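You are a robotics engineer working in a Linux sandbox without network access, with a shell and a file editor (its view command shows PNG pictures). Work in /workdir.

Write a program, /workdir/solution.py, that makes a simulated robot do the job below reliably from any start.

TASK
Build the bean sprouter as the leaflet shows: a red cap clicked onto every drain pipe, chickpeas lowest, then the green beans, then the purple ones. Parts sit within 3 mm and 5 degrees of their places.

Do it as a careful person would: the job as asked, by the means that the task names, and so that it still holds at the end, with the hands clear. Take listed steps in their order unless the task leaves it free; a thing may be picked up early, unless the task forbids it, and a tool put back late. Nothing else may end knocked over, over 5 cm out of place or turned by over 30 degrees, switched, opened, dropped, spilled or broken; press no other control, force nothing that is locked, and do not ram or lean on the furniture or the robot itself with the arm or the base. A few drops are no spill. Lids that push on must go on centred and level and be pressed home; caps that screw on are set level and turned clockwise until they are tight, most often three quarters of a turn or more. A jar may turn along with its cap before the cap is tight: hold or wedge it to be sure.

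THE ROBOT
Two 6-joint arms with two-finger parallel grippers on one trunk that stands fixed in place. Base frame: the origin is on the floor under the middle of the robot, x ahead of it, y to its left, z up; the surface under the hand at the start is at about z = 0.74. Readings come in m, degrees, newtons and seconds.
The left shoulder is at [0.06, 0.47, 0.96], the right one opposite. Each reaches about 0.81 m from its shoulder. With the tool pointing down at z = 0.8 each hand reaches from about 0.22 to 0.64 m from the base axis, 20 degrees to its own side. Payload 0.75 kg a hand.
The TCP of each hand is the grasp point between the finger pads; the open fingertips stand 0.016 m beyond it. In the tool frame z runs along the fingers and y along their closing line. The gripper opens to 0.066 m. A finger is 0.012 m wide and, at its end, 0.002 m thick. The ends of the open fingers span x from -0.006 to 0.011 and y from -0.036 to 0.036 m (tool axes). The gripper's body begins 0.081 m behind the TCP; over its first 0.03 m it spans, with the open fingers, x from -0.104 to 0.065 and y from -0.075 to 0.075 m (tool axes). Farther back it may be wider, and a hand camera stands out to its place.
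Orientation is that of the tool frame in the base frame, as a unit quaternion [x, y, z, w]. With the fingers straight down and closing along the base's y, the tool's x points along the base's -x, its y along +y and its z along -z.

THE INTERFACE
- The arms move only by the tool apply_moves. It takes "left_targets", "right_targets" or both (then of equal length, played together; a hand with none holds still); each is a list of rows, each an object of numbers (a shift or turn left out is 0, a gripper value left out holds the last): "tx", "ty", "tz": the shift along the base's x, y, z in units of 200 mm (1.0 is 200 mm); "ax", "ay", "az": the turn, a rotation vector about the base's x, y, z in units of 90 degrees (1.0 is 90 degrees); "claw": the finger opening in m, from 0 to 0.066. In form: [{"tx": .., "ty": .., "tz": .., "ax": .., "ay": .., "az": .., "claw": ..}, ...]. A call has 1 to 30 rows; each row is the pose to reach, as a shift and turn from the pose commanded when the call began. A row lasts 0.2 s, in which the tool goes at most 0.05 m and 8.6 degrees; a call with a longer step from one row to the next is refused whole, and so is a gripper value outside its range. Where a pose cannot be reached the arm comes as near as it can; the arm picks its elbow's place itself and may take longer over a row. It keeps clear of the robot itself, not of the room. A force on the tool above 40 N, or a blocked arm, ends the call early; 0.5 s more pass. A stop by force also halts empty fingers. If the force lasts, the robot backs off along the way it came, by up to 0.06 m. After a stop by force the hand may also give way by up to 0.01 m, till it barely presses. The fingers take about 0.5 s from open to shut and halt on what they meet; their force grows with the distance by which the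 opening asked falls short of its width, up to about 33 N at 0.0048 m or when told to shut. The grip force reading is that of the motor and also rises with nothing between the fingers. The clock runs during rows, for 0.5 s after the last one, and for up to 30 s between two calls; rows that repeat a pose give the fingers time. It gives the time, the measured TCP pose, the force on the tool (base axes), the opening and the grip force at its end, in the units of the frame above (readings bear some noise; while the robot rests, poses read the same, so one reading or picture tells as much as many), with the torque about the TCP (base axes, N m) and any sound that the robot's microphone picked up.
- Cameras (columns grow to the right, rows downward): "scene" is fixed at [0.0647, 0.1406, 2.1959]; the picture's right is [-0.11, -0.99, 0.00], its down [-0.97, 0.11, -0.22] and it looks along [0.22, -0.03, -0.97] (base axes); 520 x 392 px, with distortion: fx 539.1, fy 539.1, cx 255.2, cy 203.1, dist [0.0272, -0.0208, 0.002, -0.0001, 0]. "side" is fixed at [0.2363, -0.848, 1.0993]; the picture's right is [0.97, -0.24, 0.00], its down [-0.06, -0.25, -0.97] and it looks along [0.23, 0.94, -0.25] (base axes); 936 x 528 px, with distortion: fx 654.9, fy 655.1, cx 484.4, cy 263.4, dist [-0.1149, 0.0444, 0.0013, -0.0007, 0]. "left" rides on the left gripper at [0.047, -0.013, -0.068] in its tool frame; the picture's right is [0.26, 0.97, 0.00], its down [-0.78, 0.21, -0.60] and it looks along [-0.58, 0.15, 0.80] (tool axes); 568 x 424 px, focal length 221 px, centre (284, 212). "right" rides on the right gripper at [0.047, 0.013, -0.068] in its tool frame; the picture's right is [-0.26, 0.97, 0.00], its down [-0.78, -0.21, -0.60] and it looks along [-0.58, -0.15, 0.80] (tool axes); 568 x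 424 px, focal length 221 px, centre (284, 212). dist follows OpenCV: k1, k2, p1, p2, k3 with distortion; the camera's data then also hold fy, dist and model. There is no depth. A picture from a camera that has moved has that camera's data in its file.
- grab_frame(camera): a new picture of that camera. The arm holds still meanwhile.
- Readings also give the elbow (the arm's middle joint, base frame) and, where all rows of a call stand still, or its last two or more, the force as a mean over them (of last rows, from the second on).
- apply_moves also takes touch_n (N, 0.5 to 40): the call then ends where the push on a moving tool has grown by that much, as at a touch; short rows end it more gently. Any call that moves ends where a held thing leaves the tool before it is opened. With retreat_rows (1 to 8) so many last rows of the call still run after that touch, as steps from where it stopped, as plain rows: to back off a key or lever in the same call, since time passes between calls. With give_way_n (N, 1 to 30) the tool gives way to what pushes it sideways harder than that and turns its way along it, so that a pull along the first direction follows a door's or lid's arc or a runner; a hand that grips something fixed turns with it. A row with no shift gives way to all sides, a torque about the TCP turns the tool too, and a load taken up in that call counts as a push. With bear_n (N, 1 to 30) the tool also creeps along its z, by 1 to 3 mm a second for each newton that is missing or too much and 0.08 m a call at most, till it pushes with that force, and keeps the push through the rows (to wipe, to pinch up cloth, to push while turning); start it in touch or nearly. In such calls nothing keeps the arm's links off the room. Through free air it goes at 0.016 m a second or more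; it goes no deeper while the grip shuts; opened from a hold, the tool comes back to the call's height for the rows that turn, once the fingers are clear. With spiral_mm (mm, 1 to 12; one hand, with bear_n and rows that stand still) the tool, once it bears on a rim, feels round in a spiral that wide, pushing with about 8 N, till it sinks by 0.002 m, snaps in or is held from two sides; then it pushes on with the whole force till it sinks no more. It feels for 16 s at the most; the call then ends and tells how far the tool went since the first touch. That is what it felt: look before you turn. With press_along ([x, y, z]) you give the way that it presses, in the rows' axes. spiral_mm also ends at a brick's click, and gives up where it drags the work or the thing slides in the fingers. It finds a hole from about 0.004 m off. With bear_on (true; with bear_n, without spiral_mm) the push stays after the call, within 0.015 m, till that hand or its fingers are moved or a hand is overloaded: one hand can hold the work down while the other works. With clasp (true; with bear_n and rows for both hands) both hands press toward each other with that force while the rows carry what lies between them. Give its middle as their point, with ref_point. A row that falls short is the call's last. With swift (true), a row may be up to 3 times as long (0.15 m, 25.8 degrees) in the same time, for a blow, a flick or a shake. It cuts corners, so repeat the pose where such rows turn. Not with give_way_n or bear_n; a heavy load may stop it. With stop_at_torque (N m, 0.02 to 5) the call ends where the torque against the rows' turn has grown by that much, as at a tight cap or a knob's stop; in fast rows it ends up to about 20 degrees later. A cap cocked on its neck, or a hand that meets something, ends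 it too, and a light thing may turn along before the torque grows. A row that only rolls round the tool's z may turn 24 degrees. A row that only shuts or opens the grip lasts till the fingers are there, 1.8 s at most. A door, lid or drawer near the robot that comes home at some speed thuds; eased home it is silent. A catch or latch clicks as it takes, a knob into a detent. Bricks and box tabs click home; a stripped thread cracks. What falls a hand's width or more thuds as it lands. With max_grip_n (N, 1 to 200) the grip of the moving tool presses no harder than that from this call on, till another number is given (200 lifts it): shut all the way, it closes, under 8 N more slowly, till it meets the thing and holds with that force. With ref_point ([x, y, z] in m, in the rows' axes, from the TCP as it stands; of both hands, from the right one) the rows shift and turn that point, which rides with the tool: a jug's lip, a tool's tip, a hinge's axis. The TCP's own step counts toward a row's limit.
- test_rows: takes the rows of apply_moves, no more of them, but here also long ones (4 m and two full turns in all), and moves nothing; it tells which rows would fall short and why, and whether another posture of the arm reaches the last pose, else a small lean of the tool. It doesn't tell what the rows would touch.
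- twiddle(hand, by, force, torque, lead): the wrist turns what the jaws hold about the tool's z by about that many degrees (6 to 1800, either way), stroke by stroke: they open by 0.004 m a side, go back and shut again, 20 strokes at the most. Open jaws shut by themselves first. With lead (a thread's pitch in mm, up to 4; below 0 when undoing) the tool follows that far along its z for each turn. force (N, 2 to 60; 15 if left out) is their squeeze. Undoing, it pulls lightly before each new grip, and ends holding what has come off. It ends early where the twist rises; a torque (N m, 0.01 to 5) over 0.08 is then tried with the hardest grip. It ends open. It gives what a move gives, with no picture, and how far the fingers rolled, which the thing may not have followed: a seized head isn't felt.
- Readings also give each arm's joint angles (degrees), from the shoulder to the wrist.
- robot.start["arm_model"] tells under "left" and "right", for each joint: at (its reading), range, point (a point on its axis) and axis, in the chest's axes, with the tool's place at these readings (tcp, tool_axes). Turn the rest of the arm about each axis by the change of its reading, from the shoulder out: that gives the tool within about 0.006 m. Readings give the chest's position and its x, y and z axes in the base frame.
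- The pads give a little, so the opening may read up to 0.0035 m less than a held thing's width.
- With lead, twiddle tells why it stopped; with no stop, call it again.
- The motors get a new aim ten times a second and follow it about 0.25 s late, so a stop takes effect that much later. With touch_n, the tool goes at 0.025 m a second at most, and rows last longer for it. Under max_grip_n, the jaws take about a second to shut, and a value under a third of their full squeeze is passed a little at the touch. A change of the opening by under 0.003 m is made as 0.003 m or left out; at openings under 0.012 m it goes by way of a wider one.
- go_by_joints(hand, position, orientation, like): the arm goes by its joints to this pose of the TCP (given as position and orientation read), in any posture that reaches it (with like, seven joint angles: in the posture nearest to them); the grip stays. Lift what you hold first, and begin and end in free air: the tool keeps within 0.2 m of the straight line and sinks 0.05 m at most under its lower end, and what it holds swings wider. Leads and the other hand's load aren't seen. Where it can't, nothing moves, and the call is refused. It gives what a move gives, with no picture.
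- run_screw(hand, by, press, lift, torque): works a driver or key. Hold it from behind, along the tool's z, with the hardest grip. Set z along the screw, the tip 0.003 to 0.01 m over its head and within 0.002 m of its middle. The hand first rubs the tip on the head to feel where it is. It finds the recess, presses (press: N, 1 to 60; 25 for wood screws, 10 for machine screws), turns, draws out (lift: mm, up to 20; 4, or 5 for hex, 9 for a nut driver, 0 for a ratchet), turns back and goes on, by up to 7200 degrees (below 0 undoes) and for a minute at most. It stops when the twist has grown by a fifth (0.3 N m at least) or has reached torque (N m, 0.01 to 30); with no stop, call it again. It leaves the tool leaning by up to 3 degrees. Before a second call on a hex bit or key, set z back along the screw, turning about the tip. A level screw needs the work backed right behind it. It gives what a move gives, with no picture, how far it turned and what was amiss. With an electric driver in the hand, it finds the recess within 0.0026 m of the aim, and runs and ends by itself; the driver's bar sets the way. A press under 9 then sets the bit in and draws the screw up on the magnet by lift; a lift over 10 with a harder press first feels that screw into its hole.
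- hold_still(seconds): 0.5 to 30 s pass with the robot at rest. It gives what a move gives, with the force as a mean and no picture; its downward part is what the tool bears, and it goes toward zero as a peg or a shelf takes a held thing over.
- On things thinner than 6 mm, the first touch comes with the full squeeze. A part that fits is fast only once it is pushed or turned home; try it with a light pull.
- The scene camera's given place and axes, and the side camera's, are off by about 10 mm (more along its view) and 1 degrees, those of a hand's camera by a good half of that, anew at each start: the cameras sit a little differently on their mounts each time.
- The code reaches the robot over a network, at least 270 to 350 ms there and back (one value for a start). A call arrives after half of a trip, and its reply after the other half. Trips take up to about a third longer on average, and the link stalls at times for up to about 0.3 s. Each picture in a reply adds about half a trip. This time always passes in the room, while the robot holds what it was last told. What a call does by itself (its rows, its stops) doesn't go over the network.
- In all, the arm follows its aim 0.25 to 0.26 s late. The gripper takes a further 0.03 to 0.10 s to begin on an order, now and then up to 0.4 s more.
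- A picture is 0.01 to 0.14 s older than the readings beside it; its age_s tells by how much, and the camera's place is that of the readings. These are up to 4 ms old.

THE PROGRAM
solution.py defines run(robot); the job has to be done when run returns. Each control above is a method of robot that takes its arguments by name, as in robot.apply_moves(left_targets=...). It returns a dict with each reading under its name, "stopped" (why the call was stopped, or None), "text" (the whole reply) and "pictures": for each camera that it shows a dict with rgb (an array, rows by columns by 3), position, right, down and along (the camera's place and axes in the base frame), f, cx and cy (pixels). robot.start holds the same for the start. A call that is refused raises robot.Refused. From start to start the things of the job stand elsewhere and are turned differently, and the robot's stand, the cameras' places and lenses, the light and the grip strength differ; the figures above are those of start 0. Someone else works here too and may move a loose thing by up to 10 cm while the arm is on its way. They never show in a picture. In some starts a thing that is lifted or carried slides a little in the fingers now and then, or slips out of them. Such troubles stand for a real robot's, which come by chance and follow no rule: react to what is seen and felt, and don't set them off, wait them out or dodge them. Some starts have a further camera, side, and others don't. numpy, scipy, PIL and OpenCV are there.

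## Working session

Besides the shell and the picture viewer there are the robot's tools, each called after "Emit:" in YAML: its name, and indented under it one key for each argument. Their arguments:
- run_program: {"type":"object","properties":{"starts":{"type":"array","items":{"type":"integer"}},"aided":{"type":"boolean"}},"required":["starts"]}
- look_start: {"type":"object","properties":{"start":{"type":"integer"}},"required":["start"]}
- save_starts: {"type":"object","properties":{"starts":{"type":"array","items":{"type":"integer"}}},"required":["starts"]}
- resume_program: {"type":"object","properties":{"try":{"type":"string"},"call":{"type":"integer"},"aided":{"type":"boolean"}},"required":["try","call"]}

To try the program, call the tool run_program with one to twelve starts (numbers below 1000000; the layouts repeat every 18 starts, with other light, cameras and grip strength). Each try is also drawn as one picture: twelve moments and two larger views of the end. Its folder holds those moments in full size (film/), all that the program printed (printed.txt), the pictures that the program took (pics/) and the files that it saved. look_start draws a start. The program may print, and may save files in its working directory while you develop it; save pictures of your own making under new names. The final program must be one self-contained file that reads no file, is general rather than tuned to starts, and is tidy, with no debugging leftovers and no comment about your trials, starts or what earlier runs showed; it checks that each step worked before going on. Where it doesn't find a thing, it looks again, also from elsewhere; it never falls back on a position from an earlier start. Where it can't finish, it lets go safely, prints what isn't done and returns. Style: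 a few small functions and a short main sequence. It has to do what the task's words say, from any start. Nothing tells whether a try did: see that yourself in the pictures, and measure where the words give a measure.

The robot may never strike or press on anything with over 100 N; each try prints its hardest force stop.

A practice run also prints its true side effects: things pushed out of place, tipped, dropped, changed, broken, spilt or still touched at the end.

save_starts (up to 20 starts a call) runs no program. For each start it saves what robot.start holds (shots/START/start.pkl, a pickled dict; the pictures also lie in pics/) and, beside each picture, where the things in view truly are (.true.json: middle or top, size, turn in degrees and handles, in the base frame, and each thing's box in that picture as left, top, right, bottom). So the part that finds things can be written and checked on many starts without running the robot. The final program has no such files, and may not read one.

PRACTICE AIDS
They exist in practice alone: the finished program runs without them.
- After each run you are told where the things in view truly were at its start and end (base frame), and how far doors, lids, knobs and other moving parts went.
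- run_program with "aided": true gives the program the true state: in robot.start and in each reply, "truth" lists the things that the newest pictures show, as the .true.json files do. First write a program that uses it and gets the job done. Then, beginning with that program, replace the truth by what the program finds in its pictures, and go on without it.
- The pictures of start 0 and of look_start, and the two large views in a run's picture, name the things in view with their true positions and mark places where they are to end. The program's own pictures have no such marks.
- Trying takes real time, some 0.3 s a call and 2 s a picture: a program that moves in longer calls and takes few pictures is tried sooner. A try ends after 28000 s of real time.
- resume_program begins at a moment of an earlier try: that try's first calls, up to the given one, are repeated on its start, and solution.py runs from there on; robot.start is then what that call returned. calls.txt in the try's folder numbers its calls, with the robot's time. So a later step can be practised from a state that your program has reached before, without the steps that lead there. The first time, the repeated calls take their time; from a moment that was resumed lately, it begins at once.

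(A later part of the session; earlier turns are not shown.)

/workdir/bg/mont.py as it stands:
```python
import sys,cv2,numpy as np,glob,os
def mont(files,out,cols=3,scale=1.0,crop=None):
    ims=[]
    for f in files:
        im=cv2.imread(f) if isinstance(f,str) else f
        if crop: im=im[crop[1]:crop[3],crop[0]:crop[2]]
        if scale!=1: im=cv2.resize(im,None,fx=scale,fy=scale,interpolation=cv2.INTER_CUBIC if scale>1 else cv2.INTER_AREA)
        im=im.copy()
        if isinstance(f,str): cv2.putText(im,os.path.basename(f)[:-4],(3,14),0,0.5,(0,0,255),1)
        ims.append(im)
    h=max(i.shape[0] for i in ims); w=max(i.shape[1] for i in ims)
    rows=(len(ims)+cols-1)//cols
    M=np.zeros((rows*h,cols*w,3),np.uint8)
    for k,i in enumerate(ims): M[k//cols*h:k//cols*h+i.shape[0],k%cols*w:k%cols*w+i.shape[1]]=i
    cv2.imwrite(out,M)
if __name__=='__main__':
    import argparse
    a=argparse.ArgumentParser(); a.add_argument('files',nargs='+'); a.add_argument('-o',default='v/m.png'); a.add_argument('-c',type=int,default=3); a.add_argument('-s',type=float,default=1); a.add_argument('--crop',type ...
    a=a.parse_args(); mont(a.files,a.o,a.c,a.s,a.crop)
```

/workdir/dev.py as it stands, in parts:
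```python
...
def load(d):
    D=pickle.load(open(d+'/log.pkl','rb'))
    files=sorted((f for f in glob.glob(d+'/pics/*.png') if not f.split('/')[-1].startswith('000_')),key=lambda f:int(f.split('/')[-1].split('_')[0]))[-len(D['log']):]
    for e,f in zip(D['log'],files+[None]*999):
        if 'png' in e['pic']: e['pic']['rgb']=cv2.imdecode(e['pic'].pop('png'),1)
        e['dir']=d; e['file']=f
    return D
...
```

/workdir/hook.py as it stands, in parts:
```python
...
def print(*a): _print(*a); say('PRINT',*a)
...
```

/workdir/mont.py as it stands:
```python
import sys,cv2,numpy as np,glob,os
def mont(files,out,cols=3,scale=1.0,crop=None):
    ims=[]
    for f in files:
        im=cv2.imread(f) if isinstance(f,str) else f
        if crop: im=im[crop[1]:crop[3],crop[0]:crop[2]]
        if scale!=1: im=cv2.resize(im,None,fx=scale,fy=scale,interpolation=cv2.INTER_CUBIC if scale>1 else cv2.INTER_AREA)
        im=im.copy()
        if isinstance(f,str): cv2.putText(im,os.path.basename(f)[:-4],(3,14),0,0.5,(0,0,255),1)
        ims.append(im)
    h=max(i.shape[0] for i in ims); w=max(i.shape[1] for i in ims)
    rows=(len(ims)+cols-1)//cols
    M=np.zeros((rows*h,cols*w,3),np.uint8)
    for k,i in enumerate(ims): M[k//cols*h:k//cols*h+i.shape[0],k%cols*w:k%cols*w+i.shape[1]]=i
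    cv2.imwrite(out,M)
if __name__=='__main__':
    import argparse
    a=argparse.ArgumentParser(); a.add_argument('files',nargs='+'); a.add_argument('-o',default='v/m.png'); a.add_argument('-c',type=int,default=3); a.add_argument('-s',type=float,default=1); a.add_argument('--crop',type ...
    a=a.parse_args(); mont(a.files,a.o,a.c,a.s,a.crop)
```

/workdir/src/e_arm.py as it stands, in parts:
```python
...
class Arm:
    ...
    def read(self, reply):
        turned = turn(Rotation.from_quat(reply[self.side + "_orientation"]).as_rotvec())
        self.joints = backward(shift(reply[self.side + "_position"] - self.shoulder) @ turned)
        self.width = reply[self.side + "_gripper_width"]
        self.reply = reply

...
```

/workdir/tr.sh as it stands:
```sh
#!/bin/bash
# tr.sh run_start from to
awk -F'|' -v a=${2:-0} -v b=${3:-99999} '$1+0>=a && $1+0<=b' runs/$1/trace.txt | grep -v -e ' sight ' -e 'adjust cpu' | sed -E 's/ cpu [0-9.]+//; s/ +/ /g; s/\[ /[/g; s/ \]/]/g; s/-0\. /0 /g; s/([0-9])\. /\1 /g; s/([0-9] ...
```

```bash
cd /workdir; ./tr.sh 017_start0 | grep -v -e 'settle' -e ' plan ' -e 'grip' -e ' held ' -e 'stack moved' | cut -c1-150 | head -150
```

```text
60 STEP base
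65 refit left True base [490 60 762] lean 0.5 q 0.70 err [9.2 -2.3 0.1] tilt 0 moved [2.9 -0.3 -0.4] 
67 refit left True base [490 60 763] lean 0.9 q 0.65 err [9.4 -2.3 0.6] tilt 0 moved [0.1 0.4 0.5] 
77 down [-0.8 -1 1] [-0.3 0.1 -0.4] False
79 release (([338.8, 38.7, 741.2]), [], 'F', [0.7, -0.5, -4.4])
81 refit left True base [339 39 762] lean 1.6 q 0.76 err [9.7 -3.3 -0.4] tilt 0 moved [0.4 0.4 -2.1] 
81 DONE base real 299
81 STEP tier
86 refit left True tier [552 246 775] lean 0.4 q 0.63 err [8.9 -3.1 1.2] tilt 0 moved [-3.1 -1.5 1.2] 
88 refit left True base [339 39 762] lean 1.6 q 0.75 err [9.6 -3.4 -0.4] tilt 0 moved [1 0.5 -0.9] TRUE rel [0 0 0] tilt 0
90 refit left True tier [552 246 776] lean 0.6 q 0.68 err [9.2 -3.3 1.6] tilt 0 moved [0.4 -0.1 0.4] 
101 line tilt 0 base [339 39 762] lean 1.0 q 0.65 err [9.7 -3.2 -0.2] tilt 0 moved [0.4 0.2 -0.7] TRUE rel [-1 1 82.5] tilt 1 est [-1.6 -0.7 80.5]
104 down [-0.3 0.1 -0.2] [0.1 0.1 -0] False
106 release (([337.7, 38.4, 778.7]), ([-0.4, 0.1, 38.7]), 'F', [0.2, 1.4, -2.3])
108 refit left True tier [338 38 801] lean 1.4 q 0.66 err [9.6 -4 0.2] tilt 0 moved [0.2 0 0.5] TRUE rel [-1 0 39.5] tilt 0
108 DONE tier real 383
108 STEP cap
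113 refit left True cap [312 256 761] lean 90.0 q 1.00 err [9.3 -3.6 0.1] tilt 89 moved [3.3 9.3 9.1] 
116 refit left True cap [312 257 761] lean 90.0 q 1.00 err [8.9 -3.4 0] tilt 89 moved [-0.5 0.2 -0] 
130 down [-0.8 -0.5 1.3] [-0.3 -0.2 -0] False
132 release (([289.2, 496.1, 743.1]), ([-48.9, 457.8, -35.9]), 'F', [-2.5, -1.0, 3.9])
134 refit left True cap [290 495 752] lean 0.0 q 0.97 err [9.5 -2.9 0.2] tilt 0 moved [0.3 -1 -2.9] 
136 refit left True tier [336 39 800] lean 2.8 q 0.58 err [8.5 -3.3 -0.9] tilt 0 moved [-0.6 0.3 -0.9] TRUE rel [0 0 0] tilt 0
138 refit left True cap [290 495 752] lean 0.0 q 0.97 err [9.9 -3.1 0.2] tilt 0 moved [0.3 -0.2 0] 
143 PRINT cap: the cap is not in the hand
147 refit left False cap [335 39 795] lean 0.0 q 0.00 moved [0 0 0] 
149 refit left False cap [335 39 795] lean 0.0 q 0.00 moved [0 0 0] 
151 refit left True tier [337 39 799] lean 1.4 q 0.64 err [9.2 -3.5 -1.8] tilt 0 moved [2.2 0 -1.7] TRUE rel [0 0 0] tilt 0
156 refit left True cap [321 312 761] lean 90.0 q 0.89 err [9.8 -3.9 -0.1] tilt 89 moved [9.8 -0.4 8.9] 
158 refit left True cap [321 313 761] lean 90.1 q 1.00 err [10 -3.2 0.2] tilt 89 moved [0.2 0.7 0.3] 
169 down [0.3 -1.4 1.3] [-0.1 0.1 -0] False
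171 release (([324.4, 347.2, 755]), ([-12.4, 309 , -24]), 'F', [-0.9, 0.0, 0.1])
173 refit left True cap [325 347 764] lean 0.0 q 0.97 err [9.1 -4.1 0.3] tilt 0 moved [0.7 -0.3 -2.7] 
175 refit left True tier [337 38 799] lean 0.4 q 0.61 err [9 -3.7 -1.7] tilt 0 moved [0.3 0.3 -1.7] TRUE rel [0 0 0] tilt 0
177 refit left True cap [325 347 764] lean 0.0 q 0.95 err [9 -4.2 0.2] tilt 0 moved [-0.1 -0.1 -0.2] 
185 line tilt 2 tier [337 38 799] lean 0.6 q 0.55 err [9.1 -3.7 -1.6] tilt 0 moved [0.1 0 -1.6] TRUE rel [-1 2 38] tilt 3 est [-0.9 1.2 36.9]
187 down [-0.2 1.2 -0.8] [-0.2 0 -0.1] False
188 press 12 [-0.2 1.7 0.2] [0 0.1 -0.1] False 16.80
189 press 18 [-0.2 1.5 -0.5] [0.1 0.2 0] False 16.80
190 !! apply_moves None ['heard: snap']
190 press 22 [-0.7 2.2 -0.3] [0.3 0.3 0] True 16.80
192 release (([336.1, 40.5, 782.7]), ([-0.9, 2.4, 3.7]), 'F', [-2.1, 2.4, -1.8])
192 DONE cap real 708
192 STEP chickpeas
198 refit right True chickpeas [566 -111 765] lean 0.8 q 0.87 err [9 -3.4 -1] tilt 0 moved [-4 1.2 -1] 
200 refit right True tier [337 42 802] lean 0.3 q 0.53 err [10.1 -1.9 0.6] tilt 0 moved [0 3.9 0.6] TRUE rel [0 0 0] tilt 0
202 refit right True chickpeas [567 -111 764] lean 0.4 q 0.85 err [9.5 -3.3 -1.6] tilt 0 moved [0.5 0 -0.6] 
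210 line tilt 10 tier [337 41 800] lean 0.2 q 0.61 err [9.9 -2.9 -0.8] tilt 0 moved [-0.3 -1.1 -0.8] TRUE rel [1 1 35] tilt 1 est [0.6 0.5 35.2]
214 down [-0.6 1.5 1.7] [0 0.1 0.1] False
216 release (([336.1, 42.6, 784.7]), ([-0.7, 1.5, 5.7]), 'F', [-1.0, -2.5, -0.6])
218 refit right True chickpeas [338 44 796] lean 0.6 q 0.87 err [10.8 -2.2 -0.6] tilt 0 moved [1.7 1.4 -2.3] TRUE rel [0 1 4] tilt 0
218 DONE chickpeas real 808
218 STEP tier
224 refit left True tier [431 410 776] lean 0.2 q 0.70 err [9.1 -3.5 1.8] tilt 0 moved [-1.4 0.6 1.8] 
226 refit left True tier [337 41 799] lean 0.4 q 0.50 err [9.7 -3.8 -1.8] tilt 0 moved [0 0.2 -1.8] TRUE rel [0 0 0] tilt 0
228 refit left True tier [431 410 776] lean 0.6 q 0.72 err [9.4 -3.6 1.7] tilt 0 moved [0.5 0 -0.1] 
236 line tilt 0 tier [337 41 802] lean 0.5 q 0.58 err [9.8 -4.1 1.3] tilt 0 moved [0 -0.2 1.3] TRUE rel [0 2 80] tilt 0 est [-0.6 1.6 76.8]
240 down [-0.4 0.1 1.6] [0 0 0.1] False
242 release (([336.3, 41.1, 817.6]), ([-0.3, 0.1, 38.6]), 'F', [0.4, -1.6, 0.1])
244 refit left True tier [336 41 837] lean 0.7 q 0.60 err [10.2 -4.1 -1.9] tilt 0 moved [-0.4 -0.1 -2.5] TRUE rel [-1 0 38] tilt 0
244 DONE tier real 900
244 STEP cap
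249 refit right True cap [349 -165 761] lean 90.0 q 0.87 err [10 -3 0.2] tilt 89 moved [8.5 6.3 9.2] 
251 refit right True cap [347 -166 761] lean 90.0 q 0.99 err [8.3 -3.6 0.2] tilt 89 moved [-1.7 -0.7 -0] 
262 down [0.6 0.1 2.5] [0.2 0 0.2] False
264 release (([286 , -361.5, 744.3]), ([-50.7, -402.5, -71.7]), 'F', [-3.0, -3.2, 8.4])
266 refit right True cap [285 -358 753] lean 0.1 q 0.88 err [8.9 -2.3 0.6] tilt 0 moved [-1.1 3.2 -3.7] 
268 refit right True tier [336 42 838] lean 0.5 q 0.60 err [10.2 -2.6 -0.7] tilt 0 moved [-0.4 1.5 0.3] TRUE rel [0 0 0] tilt 0
270 refit right True cap [283 -359 752] lean 0.3 q 0.94 err [7.5 -2.6 0.1] tilt 0 moved [-1.5 -0.3 -0.5] 
279 line tilt 15 tier [335 43 838] lean 0.6 q 0.54 err [9.3 -2.1 -1] tilt 0 moved [-0.6 0.7 -0] TRUE rel [1 0 32] tilt 2 est [1.8 -0.2 29.9]
281 down [0.1 -0.3 2.4] [0.1 0 -0.1] False
282 press 12 [0 -1.8 -0.2] [-0.2 0.1 -0.3] False 17.10
283 press 18 [0.1 -0.6 2.3] [-0.2 0.1 -0.3] False 17.10
284 !! apply_moves None ['heard: snap']
284 press 22 [0.3 -2.4 -1.6] [-0.1 0.1 -0.4] True 17.10
286 release (([335.7, 40.5, 818.4]), ([0.2, -2.4, 2.4]), 'F', [2.7, 4.8, -0.2])
286 DONE cap real 1146
286 STEP green beans
292 refit right True green beans [609 -276 766] lean 0.7 q 0.79 err [10.3 -3.6 0.3] tilt 0 moved [-3.2 2.1 0.3] 
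294 refit right False tier [335 43 838] lean 0.0 q 0.00 err [10.5 1 -1] tilt 0 moved [0 0 0] TRUE rel [0 0 0] tilt 0
296 refit right True tier [335 41 838] lean 1.1 q 0.50 err [9.8 -1.4 -1.1] tilt 0 moved [-1 -2.2 -0.1] TRUE rel [0 0 0] tilt 0
298 refit right True green beans [609 -275 766] lean 1.0 q 0.73 err [9.9 -3 0.3] tilt 0 moved [-0.2 0.6 -0] 
312 line tilt 11 tier [335 39 838] lean 1.0 q 0.56 err [9.5 -2.5 -0.5] tilt 0 moved [-1 -1.2 0.5] TRUE rel [0 0 28] tilt 0 est [-0.8 -1.4 28]
314 down [1.1 -0.5 -0] [0.2 -0.1 -0.2] False
316 release (([335.3, 38.8, 820]), ([1.1, -0.4, 4]), 'F', [2.2, 3.6, 5.3])
318 refit right True green beans [336 40 836] lean 0.6 q 0.75 err [10.5 -3.3 0.9] tilt 0 moved [1.1 0.7 1.9] TRUE rel [1 1 4] tilt 0
318 DONE green beans real 1252
318 STEP tier
325 refit left True tier [616 434 777] lean 0.6 q 0.60 err [8.1 -2.7 2.9] tilt 0 moved [-1.6 1.9 3] 
327 refit left True tier [334 38 837] lean 0.6 q 0.57 err [9.4 -3.7 -1.7] tilt 0 moved [0.2 -0.8 -0.7] TRUE rel [0 0 0] tilt 0
329 refit left True tier [616 435 777] lean 0.2 q 0.70 err [8.5 -2.5 2.6] tilt 0 moved [0.6 0.2 -0.3] 
338 line tilt 0 tier [334 38 838] lean 0.6 q 0.49 err [9.4 -3.7 -1.4] tilt 0 moved [0 0 -0.4] TRUE rel [0 1 78] tilt 1 est [-1 -0.2 77.8]
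340 down [0.6 -0.9 2.1] [0 -0.1 -0.3] False
342 release (([335.1, 36.8, 855.3]), ([0.6, -1.2, 39.3]), 'F', [1.2, -2.4, 0.9])
344 refit left True tier [335 37 875] lean 1.0 q 0.64 err [8.7 -4.4 -1.7] tilt 0 moved [-0.3 0.1 -1.9] TRUE rel [0 -1 38] tilt 0
344 DONE tier real 1351
344 STEP cap
349 refit right True cap [268 -161 749] lean 90.0 q 0.98 err [9.5 -2.4 -0] tilt 89 moved [0.9 9.9 9] 
352 refit right True cap [268 -165 749] lean 90.0 q 0.99 err [10.3 -5.6 -0.1] tilt 89 moved [0.9 -3.2 -0.1] 
363 down [0 0.7 1] [0.3 -0.1 0.1] False
365 release (([324.3, -197.7, 754.8]), ([-10.2, -235.8, -98.2]), 'F', [0.8, -0.3, -0.5])
367 refit right True cap [326 -198 764] lean 0.4 q 0.88 err [10.3 -3.2 0.4] tilt 0 moved [2 -0.5 -2.4] 
369 refit right True tier [336 39 877] lean 0.8 q 0.61 err [9.9 -1.6 -0] tilt 0 moved [1.4 1.6 2] TRUE rel [0 0 0] tilt 0
371 refit right True cap [325 -198 764] lean 0.1 q 0.97 err [9.4 -2.6 0.1] tilt 0 moved [-0.9 0.6 -0.3] 
380 line tilt 13 tier [335 39 876] lean 0.5 q 0.53 err [8.6 -2.5 -1] tilt 0 moved [-1.1 -0.5 1] TRUE rel [1 0 36] tilt 3 est [2.3 0.2 35.3]
382 down [0.8 1.3 -0.3] [0.1 -0.1 -0.1] False
383 press 12 [0.5 0.9 1.7] [0.2 -0.3 0.1] False 17.10
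384 !! apply_moves None ['heard: snap']
384 press 18 [0.6 0.5 -0.4] [0.1 -0.4 0.1] True 16.80
386 release (([335.5, 39.2, 856.6]), ([0.7, 0.6, 3.6]), 'F', [1.9, 1.9, -0.5])
386 DONE cap real 1579
386 STEP purple beans
391 refit right True purple beans [422 -110 765] lean 0.4 q 0.77 err [10.1 -2.2 -0.9] tilt 0 moved [-2.8 2.3 -0.9] 
393 refit right True tier [335 39 877] lean 0.8 q 0.55 err [10.3 -1.8 -0.4] tilt 0 moved [0.4 0.9 1.6] TRUE rel [0 0 0] tilt 0
395 refit right True purple beans [422 -111 765] lean 0.7 q 0.69 err [9.9 -2.7 -0.6] tilt 0 moved [-0.1 -0.5 0.3] 
403 line tilt 10 tier [334 39 877] lean 0.4 q 0.41 err [9.3 -1.7 -0.5] tilt 0 moved [-0.9 0.4 1.5] TRUE rel [0 -1 32] tilt 1 est [1 -0.4 31.9]
405 down [0 0.2 2.5] [0 0.1 -0.1] False
407 release (([334.4, 39.5, 859.5]), ([0 , 0.2, 6.5]), 'F', [-2.9, -4.1, -1.4])
409 refit right True purple beans [334 40 875] lean 0.4 q 0.66 err [9.1 -1 2] tilt 0 moved [-0.2 0.5 1.5] TRUE rel [0 0 4] tilt 0
413 refit left True purple beans [333 37 874] lean 1.5 q 0.83 err [8.4 -3.5 0.9] tilt 0 moved [-0.6 -2.3 -1.1] TRUE rel [0 0 4] tilt 0
421 line tilt 1 tier [334 37 875] lean 0.1 q 0.72 err [9.1 -4.6 -1.6] tilt 0 moved [-0.3 -2.1 0.4] TRUE rel [-1 2 34] tilt 2 est [-0.4 2 34.2]
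425 down [1.8 -1.2 0.6] [-0.1 -0.2 -0.1] False
427 release (([336.1, 36.1, 857.6]), ([2 , -1.2, 4.6]), 'F', [-1.3, 0.1, -0.4])
429 refit left True purple beans [336 36 872] lean 1.8 q 0.82 err [10 -4.1 -1.4] tilt 0 moved [0.3 -0.3 -0.1] TRUE rel [1 -2 4] tilt 0
429 DONE purple beans real 1747
429 STEP tank
434 refit left True tank [409 268 775] lean 0.1 q 0.81 err [9.8 -2.7 0.8] tilt 0 moved [-3.7 -1.7 0.8] 
436 refit left True tier [334 37 875] lean 0.5 q 0.58 err [9.4 -4.8 -1.9] tilt 0 moved [0.2 0 0.1] TRUE rel [0 0 0] tilt 0
438 refit left True tank [409 268 774] lean 0.4 q 0.82 err [10.2 -2.8 0.4] tilt 0 moved [0.6 0 -0.4] 
446 line tilt 0 tier [334 36 875] lean 0.4 q 0.29 err [9.5 -5.8 -1.9] tilt 0 moved [0.1 -0.9 0.1] TRUE rel [1 1 78] tilt 0 est [0.3 2.3 78.1]
450 down [-0.6 0.4 1.6] [-0.1 -0.1 0.1] False
452 release (([334 , 37.3, 891.7]), ([-0.5, 0.2, 38.7]), 'F', [-0.2, -0.3, 0.0])
454 refit left True tank [333 37 913] lean 0.3 q 0.85 err [9.1 -4.7 -1.8] tilt 0 moved [-0.9 0.1 -0.4] TRUE rel [-1 0 38] tilt 0
454 DONE tank real 1836
454 STEP cap
459 refit left True cap [330 536 752] lean 0.1 q 0.94 err [9.8 -3.3 0.2] tilt 0 moved [-0.1 3.5 0.2] 
461 refit left True tank [333 37 913] lean 0.4 q 0.85 err [8.9 -4.7 -1.6] tilt 0 moved [-1.6 0.5 1.4] TRUE rel [0 0 0] tilt 0
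464 refit left True cap [329 536 752] lean 0.1 q 0.92 err [9.3 -2.7 0.2] tilt 0 moved [-0.5 0.6 -0] 
473 line tilt 1 tank [333 38 913] lean 0.4 q 0.84 err [9.2 -4.3 -1.6] tilt 0 moved [0.3 0.5 1.4] TRUE rel [1 -1 33] tilt 2 est [-0.6 -1.5 33.7]
475 down [0.1 -0.7 -0.2] [-0.1 0.1 0] False
476 press 12 [0.2 -0.7 3.6] [-0.4 -0.2 0.2] False 16.40
477 !! apply_moves None ['heard: snap']
477 press 18 [0.2 -0.9 3] [-0.5 -0.1 0.3] True 16.40
479 release (([333.4, 36.6, 897]), ([0.3, -1.1, 7]), 'F', [-2.3, 4.9, -2.2])
479 DONE cap real 1989
479 STEP lid
484 refit right True lid [441 -289 771] lean 0.4 q 0.73 err [10 -2.2 0.6] tilt 0 moved [0.9 -1.6 0.6] 
486 refit right True tank [335 40 914] lean 0.4 q 0.53 err [9.9 -1.1 -0.6] tilt 0 moved [1.8 2.5 2.4] TRUE rel [0 0 0] tilt 0
488 refit right True lid [440 -289 770] lean 0.6 q 0.79 err [9.2 -2.1 0.4] tilt 0 moved [-0.8 0.1 -0.2] 
498 line tilt 20 tank [335 40 912] lean 0.0 q 0.00 err [9.9 -1.2 -3] tilt 0 moved [0 0 0] TRUE rel [1 0 73] tilt 0 est [0.4 0.1 75.3]
```

View /workdir/runs/017_start0/film.png

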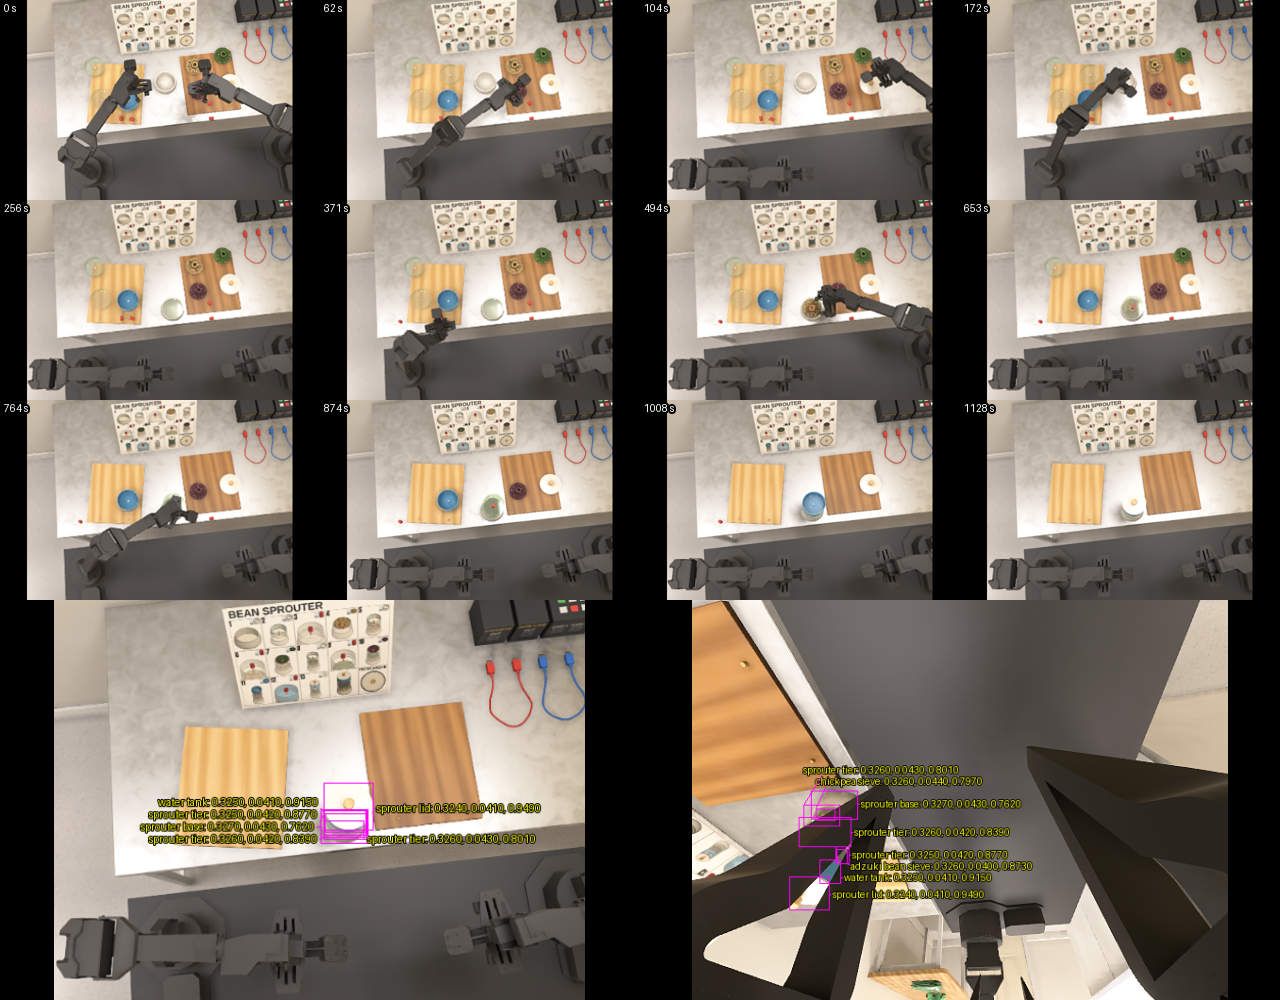

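```bash
cd /workdir; ./tr.sh 017_start0 136 144 | cut -c1-170; echo; ./tr.sh 017_start10 55 260 | grep -v -e 'settle' -e 'stack moved' | sed 's/the commanded pose.*//' | cut -c1-150 | head -100
```

```text
136 refit left True tier [336 39 800] lean 2.8 q 0.58 err [8.5 -3.3 -0.9] tilt 0 moved [-0.6 0.3 -0.9] TRUE rel [0 0 0] tilt 0
136 stack moved [-2.7 0.5 0]
138 refit left True cap [290 495 752] lean 0.0 q 0.97 err [9.9 -3.1 0.2] tilt 0 moved [0.3 -0.2 0] 
139 settle 0 [-0.3 -1.8 0] [0 0.1 -0]
140 settle 0 [0.7 -1.2 0.2] [-0.1 -0.2 -0.2]
141 grip 0.00 0.00
143 PRINT cap: the cap is not in the hand
144 grip 12.00 11.90

57 STEP base
62 refit right True base [613 -85 764] lean 1.1 q 0.74 err [1.4 0.4 1.7] tilt 0 moved [3.7 0.7 1.2] 
62 plan base 1.02 right tilt 21
64 refit right True base [613 -85 763] lean 0.7 q 0.76 err [0.9 -0.1 1.5] tilt 0 moved [-0.5 -0.9 -0.2] 
69 grip 0.00 8.40
71 held base [607 -92 776] lean 1.6 q 0.65 err [-0.1 -1.9 2.4] tilt 1 shift [5.6 -0.5 -1.2] [-2.1 1.8 -0.7] w 7.70
72 !! apply_moves stopped in row 5 (right hand): the arm was blocked; 
72 PRINT base: the right arm was stopped: stopped in row 5 (right hand): the arm was blocked; 
74 !! apply_moves stopped in row 6 (right hand): the arm was blocked; 
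81 refit right True base [575 -83 764] lean 0.9 q 0.76 err [0.8 0.1 1.5] tilt 0 moved [4.8 0 1] 
81 plan base 0.58 right tilt 11
83 refit right True base [574 -83 763] lean 1.0 q 0.68 err [0.4 -0.4 1.4] tilt 0 moved [-0.7 -0.6 -0.1] 
89 grip 0.00 7.70
91 held base [563 -87 777] lean 2.5 q 0.47 err [-1.3 -1.8 3.6] tilt 4 shift [4.7 -0.6 -1.8] [-3.2 -1.9 -0.4] w 7.70
92 !! apply_moves stopped in row 5 (right hand): the arm was blocked; 
92 PRINT base: the right arm was stopped: stopped in row 5 (right hand): the arm was blocked; 
93 !! apply_moves stopped in row 8 (right hand): the arm was blocked; 
94 !! apply_moves stopped in row 8 (right hand): the arm was blocked; 
100 refit right True base [530 -95 764] lean 0.9 q 0.70 err [0.2 0.1 2] tilt 0 moved [2.4 -0.1 1.5] 
100 plan base 0.30 right tilt 1
102 refit right True base [531 -95 764] lean 0.8 q 0.74 err [1.1 -0.4 2.2] tilt 0 moved [1.1 -0.6 0.2] 
105 grip 0.00 8.80
107 held base [529 -102 810] lean 3.9 q 0.64 err [1.3 -0.7 1.7] tilt 4 shift [3.3 -1 3] [-0.3 -2.1 0] w 9.20
110 held base [381 -66 804] lean 0.1 q 0.63 err [0.6 0.1 3.1] tilt 1 shift [-0.1 -0.2 0.1] [0 0.1 -0] w 9.20
115 down [0.4 1.6 2.3] [0.1 -0.2 0] False
116 grip 16.39 16.30
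117 release (([380.5, -63.3, 742.6]), [], 'F', [0.5, 0.3, -2.7])
119 refit right True base [382 -64 765] lean 0.4 q 0.75 err [2.2 0.4 3] tilt 0 moved [1.9 -0.2 -0] 
119 DONE base real 406
119 STEP tier
124 refit left True tier [606 89 772] lean 0.8 q 0.72 err [-1.4 1.1 -2] tilt 0 moved [-2.2 -0.7 -2] 
124 plan tier 1.13 left tilt 19
127 refit left True base [380 -66 764] lean 0.8 q 0.75 err [-0.5 -1.8 2.3] tilt 0 moved [-2.3 -2.1 1.8] TRUE rel [0 0 0] tilt 0
130 refit left True tier [605 88 773] lean 0.5 q 0.66 err [-1.7 -0.1 -0.5] tilt 0 moved [-0.1 -1.2 1.5] 
133 grip 0.00 1.80
135 held tier [601 89 831] lean 2.8 q 0.61 err [-0.8 -1.4 -1.6] tilt 0 shift [3.1 1 -0.5] [-1.7 -1.3 0.7] w 1.80
138 held tier [378 -65 843] lean 0.3 q 0.67 err [-1.1 -2 0.3] tilt 3 shift [0.1 0.1 -0.1] [-0.3 -0.2 0.1] w 1.80
138 line tilt 22 base [380 -66 764] lean 0.2 q 0.60 err [-0.4 -2.3 1.6] tilt 0 moved [0.4 -0.4 1.1] TRUE rel [-1 1 81.5] tilt 3 est [-1.9 1.4 80.2]
140 down [0.9 -1.5 2.2] [-0.2 0 -0] False
141 grip 16.35 16.70
142 release (([380.1, -67.4, 781.4]), ([0.9, -1.6, 41.4]), 'F', [-1.9, 2.7, -0.3])
144 refit left True tier [381 -65 802] lean 0.6 q 0.59 err [-0.3 -0.2 0.6] tilt 0 moved [0.6 2 -1.8] TRUE rel [1 0 39.5] tilt 0
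144 DONE tier real 500
144 STEP cap
150 refit left True cap [375 63 761] lean 89.9 q 0.93 err [0.3 -2.2 0.4] tilt 89 moved [7.4 -11.5 9.3] 
150 plan cap 2.61 left tilt 28
153 refit left True cap [373 63 761] lean 89.9 q 0.98 err [-1.8 -1.8 0.2] tilt 89 moved [-2.1 0.4 -0.1] 
156 grip 0.00 16.70
158 held cap [371 63 822] lean 88.2 q 0.79 err [-1.6 -2.6 2] tilt 89 shift [0.5 0.2 -1.3] [0.8 -0.1 -1.4] w 16.70
163 held cap [365 204 785] lean 8.4 q 0.67 err [-2.5 -5.5 2] tilt 9 shift [0 -0.1 -0.1] [-0.1 -0.3 0.1] w 16.70
165 down [0.3 -1.4 1.2] [-0.1 0 0] False
166 grip 30.06 29.70
167 release (([364.1, 202.4, 754.9]), ([-15.1, 268.3, -24.1]), 'F', [-1.1, 1.3, 0.1])
169 refit left True cap [366 207 764] lean 0.0 q 0.94 err [-0.9 -0.9 0.4] tilt 0 moved [2 4.6 -2.5] 
169 plan cap 1.09 left tilt 10
171 refit left True tier [380 -65 801] lean 0.4 q 0.58 err [-0.5 0.1 -0.3] tilt 0 moved [1.2 0.8 -0.3] TRUE rel [0 0 0] tilt 0
173 refit left True cap [366 207 764] lean 0.2 q 0.93 err [-0.7 -1.5 0.4] tilt 0 moved [0.2 -0.5 -0] 
176 grip 0.00 17.20
178 held cap [367 207 825] lean 1.8 q 0.75 err [-0.2 -1.8 1.3] tilt 0 shift [0.7 -0.2 -1.5] [-2 0.1 0.4] w 17.20
182 held cap [379 -65 829] lean 0.4 q 0.73 err [-0.2 -2 1.6] tilt 2 shift [0.1 0 -0.1] [-0.1 0.4 0] w 17.20
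182 line tilt 12 tier [381 -66 802] lean 0.3 q 0.70 err [-0.3 -1.3 1.3] tilt 0 moved [0.2 -1.6 1.3] TRUE rel [-2 2 36] tilt 2 est [-2 1.2 36.3]
184 down [0.7 0.8 -1.7] [0.1 -0.1 0.1] False
185 press 12 [-0.5 2.3 -3] [0.3 0 0.1] False 16.90
186 press 18 [-0.7 1.9 -6.4] [0.4 0.2 0] False 16.10
187 press 22 [-0.1 1 -6.6] [0.3 0.1 0] False 16.10
188 grip 24.65 25.10
189 release (([380.5, -65.2, 776.3]), ([-0.2, 1.1, -2.7]), 'F', [-1.1, -0.3, 0.4])
196 down [-0.1 -1.3 7.4] [-0.6 -0.3 0] False
197 !! apply_moves None ['heard: snap']
197 press 25 [-0.1 0 7.9] [-0.5 -0.1 0] True 0.00
198 DONE cap real 751
198 STEP chickpeas
203 refit right True chickpeas [593 -257 766] lean 0.5 q 0.91 err [-0.1 -0.8 -0.4] tilt 0 moved [0.4 -1.7 -0.4] 
203 plan chickpeas 0.76 right tilt 1
205 refit right True tier [384 -65 804] lean 2.3 q 0.56 err [2.2 0.1 2.6] tilt 0 moved [3.1 2.2 2.6] TRUE rel [0 0 0] tilt 0
207 refit right True chickpeas [593 -256 765] lean 0.8 q 0.88 err [-0.1 -0.3 -1] tilt 0 moved [0 0.5 -0.5] 
211 grip 0.00 27.10
213 held chickpeas [593 -256 825] lean 0.8 q 0.72 err [-0.2 -0.2 1] tilt 0 shift [-0.5 -0.4 -1] [0 -0.1 0] w 27.10
216 held chickpeas [385 -65 826] lean 1.3 q 0.82 err [0.4 1 2.3] tilt 2 shift [0.1 -0.1 2.2] [-1.4 0.4 0] w 27.10
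216 line tilt 1 tier [383 -65 803] lean 0.1 q 0.69 err [0.8 0.3 2.1] tilt 0 moved [-1.9 0.9 2.1] TRUE rel [3 -1 31] tilt 2 est [2.9 -0.5 31.1]
218 down [0 0 2.3] [0.3 -0.1 -0] False
219 grip 37.71 38.10
220 release (([382.8, -64.6, 785.3]), ([0.1, 0.2, 6.3]), 'F', [1.7, 1.9, 1.6])
222 refit right True chickpeas [384 -65 799] lean 0.5 q 0.92 err [1.5 1.5 1.8] tilt 0 moved [0.7 0.2 -0.5] TRUE rel [0 -1 4] tilt 0
222 DONE chickpeas real 838
222 STEP tier
228 refit left True tier [642 262 773] lean 0.6 q 0.72 err [-1.8 -0.8 -0.7] tilt 0 moved [-2.8 0 -0.7] 
228 plan tier 0.59 left tilt 10
230 refit left True tier [383 -66 805] lean 4.3 q 0.53 err [0.8 -0.9 3.8] tilt 0 moved [-1.5 -0.9 3.9] TRUE rel [0 0 0] tilt 0
232 refit left True tier [642 263 774] lean 0.8 q 0.71 err [-1.6 -0.2 -0.1] tilt 0 moved [0.2 0.6 0.5] 
235 grip 0.00 1.80
237 held tier [647 263 831] lean 0.6 q 0.58 err [-1.9 -0.4 -0.8] tilt 0 shift [4 1.6 0.9] [-0.4 -1.1 -0.1] w 1.80
240 held tier [384 -65 880] lean 0.8 q 0.62 err [0.2 -1.7 0.5] tilt 1 shift [0.2 0.1 0.2] [0.6 0.6 0.1] w 1.80
240 line tilt 10 tier [382 -66 803] lean 0.2 q 0.50 err [0 -0.9 2] tilt 0 moved [-2.5 0.2 2] TRUE rel [2 2 78] tilt 1 est [2.1 1.5 76.5]
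242 down [0.2 -2.1 4.4] [-0.5 -0.5 -0.1] False
243 grip 16.20 16.70
244 release (([384.9, -68.4, 820.8]), ([0.4, -2.4, 41.8]), 'F', [1.5, -1.9, 2.4])
246 refit left True tier [385 -67 843] lean 7.7 q 0.50 err [0.3 -0.8 1.3] tilt 8 moved [3.3 1 0.6] TRUE rel [3 -1 41] tilt 8
246 plan tier 0.35 right tilt 8
250 refit right True tier [387 -65 844] lean 7.6 q 0.64 err [1.6 1 2.1] tilt 8 moved [1.2 1.7 0.8] TRUE rel [3 -1 41] tilt 8
```

```bash
cd /workdir; ./tr.sh 017_start10 250 760 | grep -e 'line' -e 'TRUE' -e 'down' -e PRINT -e DONE -e ' plan ' -e press | sed -E 's/the commanded pose.*//; s/ moved \[[^]]*\]//; s/\[[0-9]+ -?[0-9]+ [0-9]+\]//; s/(down \[[^]]*\]).*/\1/; s/tilt [0-9]+ TRUE/TRUE/' | cut -c1-130 | head -120
```

```text
250 refit right True tier  lean 7.6 q 0.64 err [1.6 1 2.1] TRUE rel [3 -1 41] tilt 8
259 line tilt 0 tier  lean 0.7 q 0.36 err [5.2 4.4 -0.7] TRUE rel [9 3 77] tilt 0 est [5 -0.6 79.1]
261 down [2.9 0.5 8.4]
265 refit right True tier  lean 7.7 q 0.57 err [1.7 -0.3 2.7] TRUE rel [5 2 41] tilt 9
265 plan tier 0.26 right tilt 8
267 refit right True tier  lean 8.1 q 0.69 err [1.6 0.6 2.2] TRUE rel [5 2 41] tilt 9
275 line tilt 1 tier  lean 1.6 q 0.42 err [3.7 5 -0.6] TRUE rel [4 1 77] tilt 1 est [2.9 -2.9 79.1]
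277 down [1.9 1.4 8.3]
281 refit right True tier  lean 6.7 q 0.53 err [1.2 0.6 2.3] TRUE rel [4 1 41] tilt 8
281 plan tier 0.27 right tilt 7
283 refit right True tier  lean 7.5 q 0.71 err [0.9 0.7 2.4] TRUE rel [4 1 41] tilt 8
292 line tilt 1 tier  lean 1.1 q 0.38 err [8.2 0.4 -1.4] TRUE rel [6 3 80] tilt 2 est [-0.5 3.8 83.2]
294 down [1.4 1.4 7.6]
298 refit right True tier  lean 9.1 q 0.57 err [1.6 0.2 1.9] TRUE rel [4 3 41] tilt 10
298 plan tier 0.28 right tilt 9
300 refit right True tier  lean 9.8 q 0.70 err [1.4 0.4 2.3] TRUE rel [4 3 41] tilt 10
309 line tilt 0 tier  lean 0.5 q 0.34 err [9.9 5.9 -0.4] TRUE rel [7 5 77] tilt 1 est [-1.7 -0.3 79.3]
311 down [2.1 1.2 7.6]
315 refit right True tier  lean 1.9 q 0.48 err [1.2 -0.6 3.4] TRUE rel [5 5 41] tilt 11
315 plan tier 0.28 right tilt 2
317 refit right True tier  lean 10.3 q 0.66 err [2.3 1.1 2.6] TRUE rel [5 5 41] tilt 11
326 line tilt 2 tier  lean 0.5 q 0.30 err [11 5.7 0.8] TRUE rel [8 8 78] tilt 1 est [-2.2 3.5 79.1]
328 down [1.6 0.7 7.5]
332 refit right True tier  lean 4.6 q 0.50 err [-1 -1.7 3.6] TRUE rel [5 4 41] tilt 13
332 plan tier 0.28 right tilt 5
334 refit right True tier  lean 12.6 q 0.67 err [0.8 0.5 2.5] TRUE rel [5 4 41] tilt 13
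342 line tilt 1 tier  lean 0.7 q 0.32 err [7.3 11.6 0.8] TRUE rel [8 11 75] tilt 1 est [2.3 0 75.6]
344 down [1.1 1.6 5.1]
348 refit right True tier  lean 1.4 q 0.52 err [1.9 0.7 1.3] TRUE rel [5 6 42] tilt 14
348 plan tier 0.29 right tilt 1
350 refit right False tier  lean 1.4 q 0.52 err [1.9 0.7 1.3] TRUE rel [5 6 42] tilt 14
350 PRINT tier: the tier has moved
354 refit right True tier  lean 13.5 q 0.56 err [1.8 0.6 2.3] TRUE rel [5 6 42] tilt 14
354 plan tier 0.27 right tilt 13
356 refit right True tier  lean 13.8 q 0.73 err [1.7 0.8 2] TRUE rel [5 6 42] tilt 14
365 line tilt 2 tier  lean 0.8 q 0.32 err [9 7.5 -0.7] TRUE rel [7 7 78] tilt 1 est [-0.9 1.1 80.2]
367 down [1.2 1.2 8]
371 refit right True tier  lean 0.7 q 0.54 err [0.9 0.9 2.3] TRUE rel [5 5 42] tilt 11
371 plan tier 0.28 right tilt 1
373 refit right True tier  lean 9.7 q 0.66 err [1.1 0.7 2.5] TRUE rel [5 5 42] tilt 11
381 line tilt 1 tier  lean 2.4 q 0.44 err [3.7 4.9 -0.5] TRUE rel [7 8 76] tilt 1 est [4.6 4.5 78.7]
383 down [2.1 1.9 6.4]
387 refit right True tier  lean 5.0 q 0.51 err [4.3 1.7 0.7] TRUE rel [5 6 41] tilt 17
387 plan tier 0.29 right tilt 5
389 refit right False tier  lean 5.0 q 0.51 err [4.3 1.7 0.7] TRUE rel [5 6 41] tilt 17
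389 PRINT tier: the tier has moved
393 refit right True tier  lean 16.7 q 0.53 err [1.7 0.5 2.5] TRUE rel [5 6 41] tilt 17
393 plan tier 0.27 right tilt 17
395 refit right True tier  lean 16.8 q 0.73 err [1.7 0.5 2.7] TRUE rel [5 6 41] tilt 17
403 line tilt 1 tier  lean 0.5 q 0.34 err [8.8 11.8 -0.6] TRUE rel [7 8 78] tilt 1 est [0 -2.6 79.8]
406 down [1.1 2.6 7.9]
410 refit right True tier  lean 1.2 q 0.47 err [0.6 0.6 3.4] TRUE rel [6 6 42] tilt 12
410 plan tier 0.27 right tilt 1
412 refit right True tier  lean 10.9 q 0.66 err [1 1.3 2.1] TRUE rel [6 6 42] tilt 12
423 line tilt 1 tier  lean 0.8 q 0.34 err [10.8 10.9 -0.8] TRUE rel [8 8 78] tilt 1 est [-0.8 -1 80.5]
425 down [2.3 2.4 6.9]
429 refit right True tier  lean 0.2 q 0.47 err [0.5 1.8 4.8] TRUE rel [5 5 41] tilt 15
429 plan tier 0.26 right tilt 0
431 refit right True tier  lean 6.3 q 0.53 err [1.9 2 2.6] TRUE rel [5 5 41] tilt 15
439 line tilt 2 tier  lean 0.9 q 0.36 err [8.9 11.4 0.4] TRUE rel [6 5 79] tilt 10 est [-0.1 -3.5 77.9]
441 down [2.1 1.6 5.3]
445 refit right True tier  lean 0.7 q 0.51 err [3 0 -0.9] TRUE rel [6 5 42] tilt 16
445 plan tier 0.30 right tilt 1
447 refit right True tier  lean 4.5 q 0.52 err [2.4 1.6 1.6] TRUE rel [6 5 42] tilt 16
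456 line tilt 4 tier  lean 1.0 q 0.34 err [6.8 5.8 -1.5] TRUE rel [8 7 77] tilt 13 est [3.3 2.4 80.3]
460 down [2 0.1 4.6]
464 refit right True tier  lean 0.9 q 0.46 err [1 0.7 4.5] TRUE rel [7 5 41] tilt 17
464 plan tier 0.26 right tilt 1
466 refit right True tier  lean 6.5 q 0.50 err [1.8 1.9 2] TRUE rel [7 5 41] tilt 17
474 line tilt 6 tier  lean 0.6 q 0.31 err [11.3 11 -0.9] TRUE rel [7 8 77] tilt 7 est [-1.8 -0.9 79.5]
477 down [2.1 -1 2.1]
481 refit right True tier  lean 3.1 q 0.52 err [1.2 0.5 1.9] TRUE rel [7 4 41] tilt 11
481 plan tier 0.28 right tilt 3
483 refit right True tier  lean 10.6 q 0.69 err [0.6 1 2.6] TRUE rel [7 4 41] tilt 11
492 line tilt 1 tier  lean 0.9 q 0.31 err [7.9 13.2 1] TRUE rel [7 8 79] tilt 1 est [1.2 -4.4 79.1]
495 down [0.4 0.8 4.5]
499 refit right True tier  lean 2.5 q 0.51 err [2 0.8 1.8] TRUE rel [5 5 41] tilt 11
499 plan tier 0.29 right tilt 2
501 refit right True tier  lean 3.5 q 0.51 err [2.3 2 2.4] TRUE rel [5 5 41] tilt 11
509 line tilt 3 tier  lean 0.5 q 0.37 err [7.2 5.7 -1.7] TRUE rel [8 7 76] tilt 0 est [2.5 2.1 79.8]
511 down [0.8 2.1 4.7]
515 refit right True tier  lean 3.0 q 0.48 err [3 1.7 0.8] TRUE rel [6 5 42] tilt 13
515 plan tier 0.28 right tilt 3
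517 refit right True tier  lean 4.6 q 0.50 err [2.4 1.7 2.1] TRUE rel [6 5 42] tilt 13
526 line tilt 3 tier  lean 0.8 q 0.34 err [9.7 10.2 1.8] TRUE rel [9 9 77] tilt 0 est [0.4 -0.8 77.5]
529 down [1.5 2.1 4.8]
533 refit right True tier  lean 4.6 q 0.48 err [1.5 2.1 2] TRUE rel [6 5 42] tilt 14
533 PRINT tier: the tier does not sit in its place
537 refit right True tier  lean 13.1 q 0.59 err [1.5 1.7 1.6] TRUE rel [6 5 42] tilt 14
537 plan tier 0.30 right tilt 13
539 refit right True tier  lean 13.5 q 0.65 err [0.9 1.6 2.2] TRUE rel [6 5 42] tilt 14
549 line tilt 0 tier  lean 0.6 q 0.37 err [7.7 8 0.8] TRUE rel [8 9 79] tilt 1 est [1.6 1.8 81]
552 down [-0.3 1.1 7.2]
556 refit right True tier  lean 5.5 q 0.55 err [0.8 0.2 3.1] TRUE rel [5 4 41] tilt 11
556 plan tier 0.28 right tilt 6
558 refit right True tier  lean 10.3 q 0.67 err [1.6 1.2 2.4] TRUE rel [5 4 41] tilt 11
566 line tilt 1 tier  lean 0.5 q 0.34 err [10.2 8.7 0.9] TRUE rel [7 9 78] tilt 1 est [-1.2 1.1 79]
568 down [2.4 2.4 7.7]
572 refit right False tier  lean 0.8 q 0.58 err [7.9 7.4 3.7] TRUE rel [4 4 41] tilt 9
574 refit right True tier  lean 3.6 q 0.54 err [2 1.3 0.5] TRUE rel [4 4 41] tilt 9
574 plan tier 0.34 right tilt 4
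576 refit right True tier  lean 8.7 q 0.69 err [1.3 0.8 2.1] TRUE rel [4 4 41] tilt 9
584 line tilt 1 tier  lean 0.6 q 0.33 err [9.5 9.8 0.2] TRUE rel [7 9 78] tilt 1 est [-0.5 -0.2 79.5]
587 down [0.7 0.5 7.7]
591 refit right True tier  lean 2.0 q 0.50 err [0.9 -0.6 2.6] TRUE rel [5 6 42] tilt 12
591 plan tier 0.28 right tilt 2
593 refit right True tier  lean 10.9 q 0.67 err [0.8 0.2 2.5] TRUE rel [5 6 42] tilt 12
601 line tilt 0 tier  lean 1.2 q 0.37 err [5.5 8.8 -2.7] TRUE rel [8 11 76] tilt 1 est [4.5 2.8 80.9]
603 down [1.1 3.1 8]
607 refit right True tier  lean 2.9 q 0.48 err [2.7 1 1.2] TRUE rel [5 6 41] tilt 17
607 plan tier 0.29 right tilt 3
609 refit right True tier  lean 14.7 q 0.56 err [2.2 1.2 3.4] TRUE rel [5 6 41] tilt 17
617 line tilt 1 tier  lean 2.1 q 0.38 err [4.5 5.1 -1.2] TRUE rel [7 10 78] tilt 1 est [4.2 6.6 81.4]
620 down [1.9 2.5 4.3]
624 refit right True tier  lean 8.8 q 0.52 err [1.5 0.7 2.4] TRUE rel [6 7 42] tilt 17
624 plan tier 0.27 right tilt 9
626 refit right True tier  lean 16.5 q 0.59 err [0.8 0.2 2.3] TRUE rel [6 7 42] tilt 17
634 line tilt 0 tier  lean 0.3 q 0.37 err [9.7 10.2 -0.6] TRUE rel [8 11 78] tilt 1 est [-0.4 2 80.4]
638 down [1.1 1.6 6.7]
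642 refit right True tier  lean 1.3 q 0.45 err [2.2 1.3 2.5] TRUE rel [5 6 42] tilt 14
```

```bash
cd /workdir; export OMP_NUM_THREADS=1; python3 - <<'E'
exec(open('dev.py').read())
D=pickle.load(open('runs/017_start10/log.pkl','rb'))
for c in D['calls']:
    if 64<=c['n']<=76:
        r=c['r']; rows=c['kw'].get('right_targets',[{}]); l=rows[-1]
        print(c['n'],c['stack'][-4:-2],len(rows),np.array([l.get(k,0)*200 for k in('tx','ty','tz')]).round(),np.array([l.get(k,0)*90 for k in('ax','ay','az')]).round(),np.array(r['right_position'])*1000,r['right_force'],r['right_moment'],np.array(r['right_joint angles']),bool(r['stopped']))
E
```

```text
65 ['slide', 'follow'] 7 [  0.  -0. -39.] [-1.  0. -0.] [ 602.6 -144.7  796.9] [-2.5, -1.5, 0.0] [0.04, -0.07, 0.02] [  34.1   59.6    0.    44.7  -11.6   60.9 -131.7] False
66 ['slide', 'follow'] 7 [  1.   1. -20.] [ 0. -0. -0.] [ 603.7 -145.   771.4] [6.1, 3.6, -1.3] [-0.05, 0.04, -0.03] [  34.    62.5    0.    43.9  -11.8   59.  -131.1] False
67 ['slide', 'follow'] 4 [ 0. -0.  2.] [ 0. -0. -0.] [ 602.1 -146.2  773.3] [-1.7, -1.1, -1.5] [0.02, -0.07, 0.03] [  34.    61.8    0.    44.9  -11.9   58.9 -130.6] False
68 ['slide', 'follow'] 4 [1. 1. 1.] [ 0. -0.  0.] [ 603.4 -144.   776.9] [-0.5, -1.3, -0.3] [-0.03, 0.02, -0.02] [  34.1   61.8    0.    44.3  -11.8   59.1 -130.9] False
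69 ['pick', 'grip'] 4 [0. 0. 0.] [0. 0. 0.] [ 603.9 -144.4  777.1] [-0.4, -0.7, -0.3] [-0.18, 0.32, 0.05] [  34.1   61.8    0.    44.3  -11.9   59.1 -131.1] False
70 ['slide', 'follow'] 10 [-2. -1. 61.] [0. 0. 1.] [ 593.1 -149.5  790.1] [10.2, 6.9, -8.3] [-0.34, 0.14, -0.05] [  34.2   61.5    0.    41.5  -10.9   66.7 -133.1] False
72 ['swing_over', 'follow'] 21 [-244.   28.    3.] [-0.  4. -9.] [ 585.8 -151.2  807.8] [3.5, 1.8, -4.2] [-0.33, 0.16, 0.0] [  34.3   61.3    0.    38.   -10.1   73.3 -135.4] True
73 ['slide', 'follow'] 9 [ 7.  5. 86.] [ 3. -4.  0.] [ 591.1 -148.9  850.5] [15.1, 9.1, -6.7] [-0.31, 0.15, 0.01] [  34.2   60.8    0.    30.9   -9.7   79.9 -137. ] False
74 ['swing_over', 'follow'] 21 [-243.   -9.  -35.] [  2.   0. -20.] [ 557.7 -137.6  829.3] [-4.5, -3.4, -3.8] [-0.17, 0.03, 0.02] [  37.3   60.4    0.    35.5  -10.7   81.7 -130.2] True
75 ['swing_over', 'follow'] 12 [-307.   89.  211.] [ 15.   0. -36.] [ 254.9  -39.7 1031.6] [2.7, 5.7, 1.6] [0.05, -0.05, -0.02] [ 68.6  20.1   0.   68.4  -7.1  87.8 -62.8] False
76 ['swing_over', 'follow'] 12 [-230. -159.   21.] [  2.   9. -37.] [  23.3 -203.  1072.2] [0.1, 2.0, 1.8] [-0.03, 0.02, 0.02] [ 98.6 -17.4   0.  105.9  -1.1  90.8   4.3] False
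```

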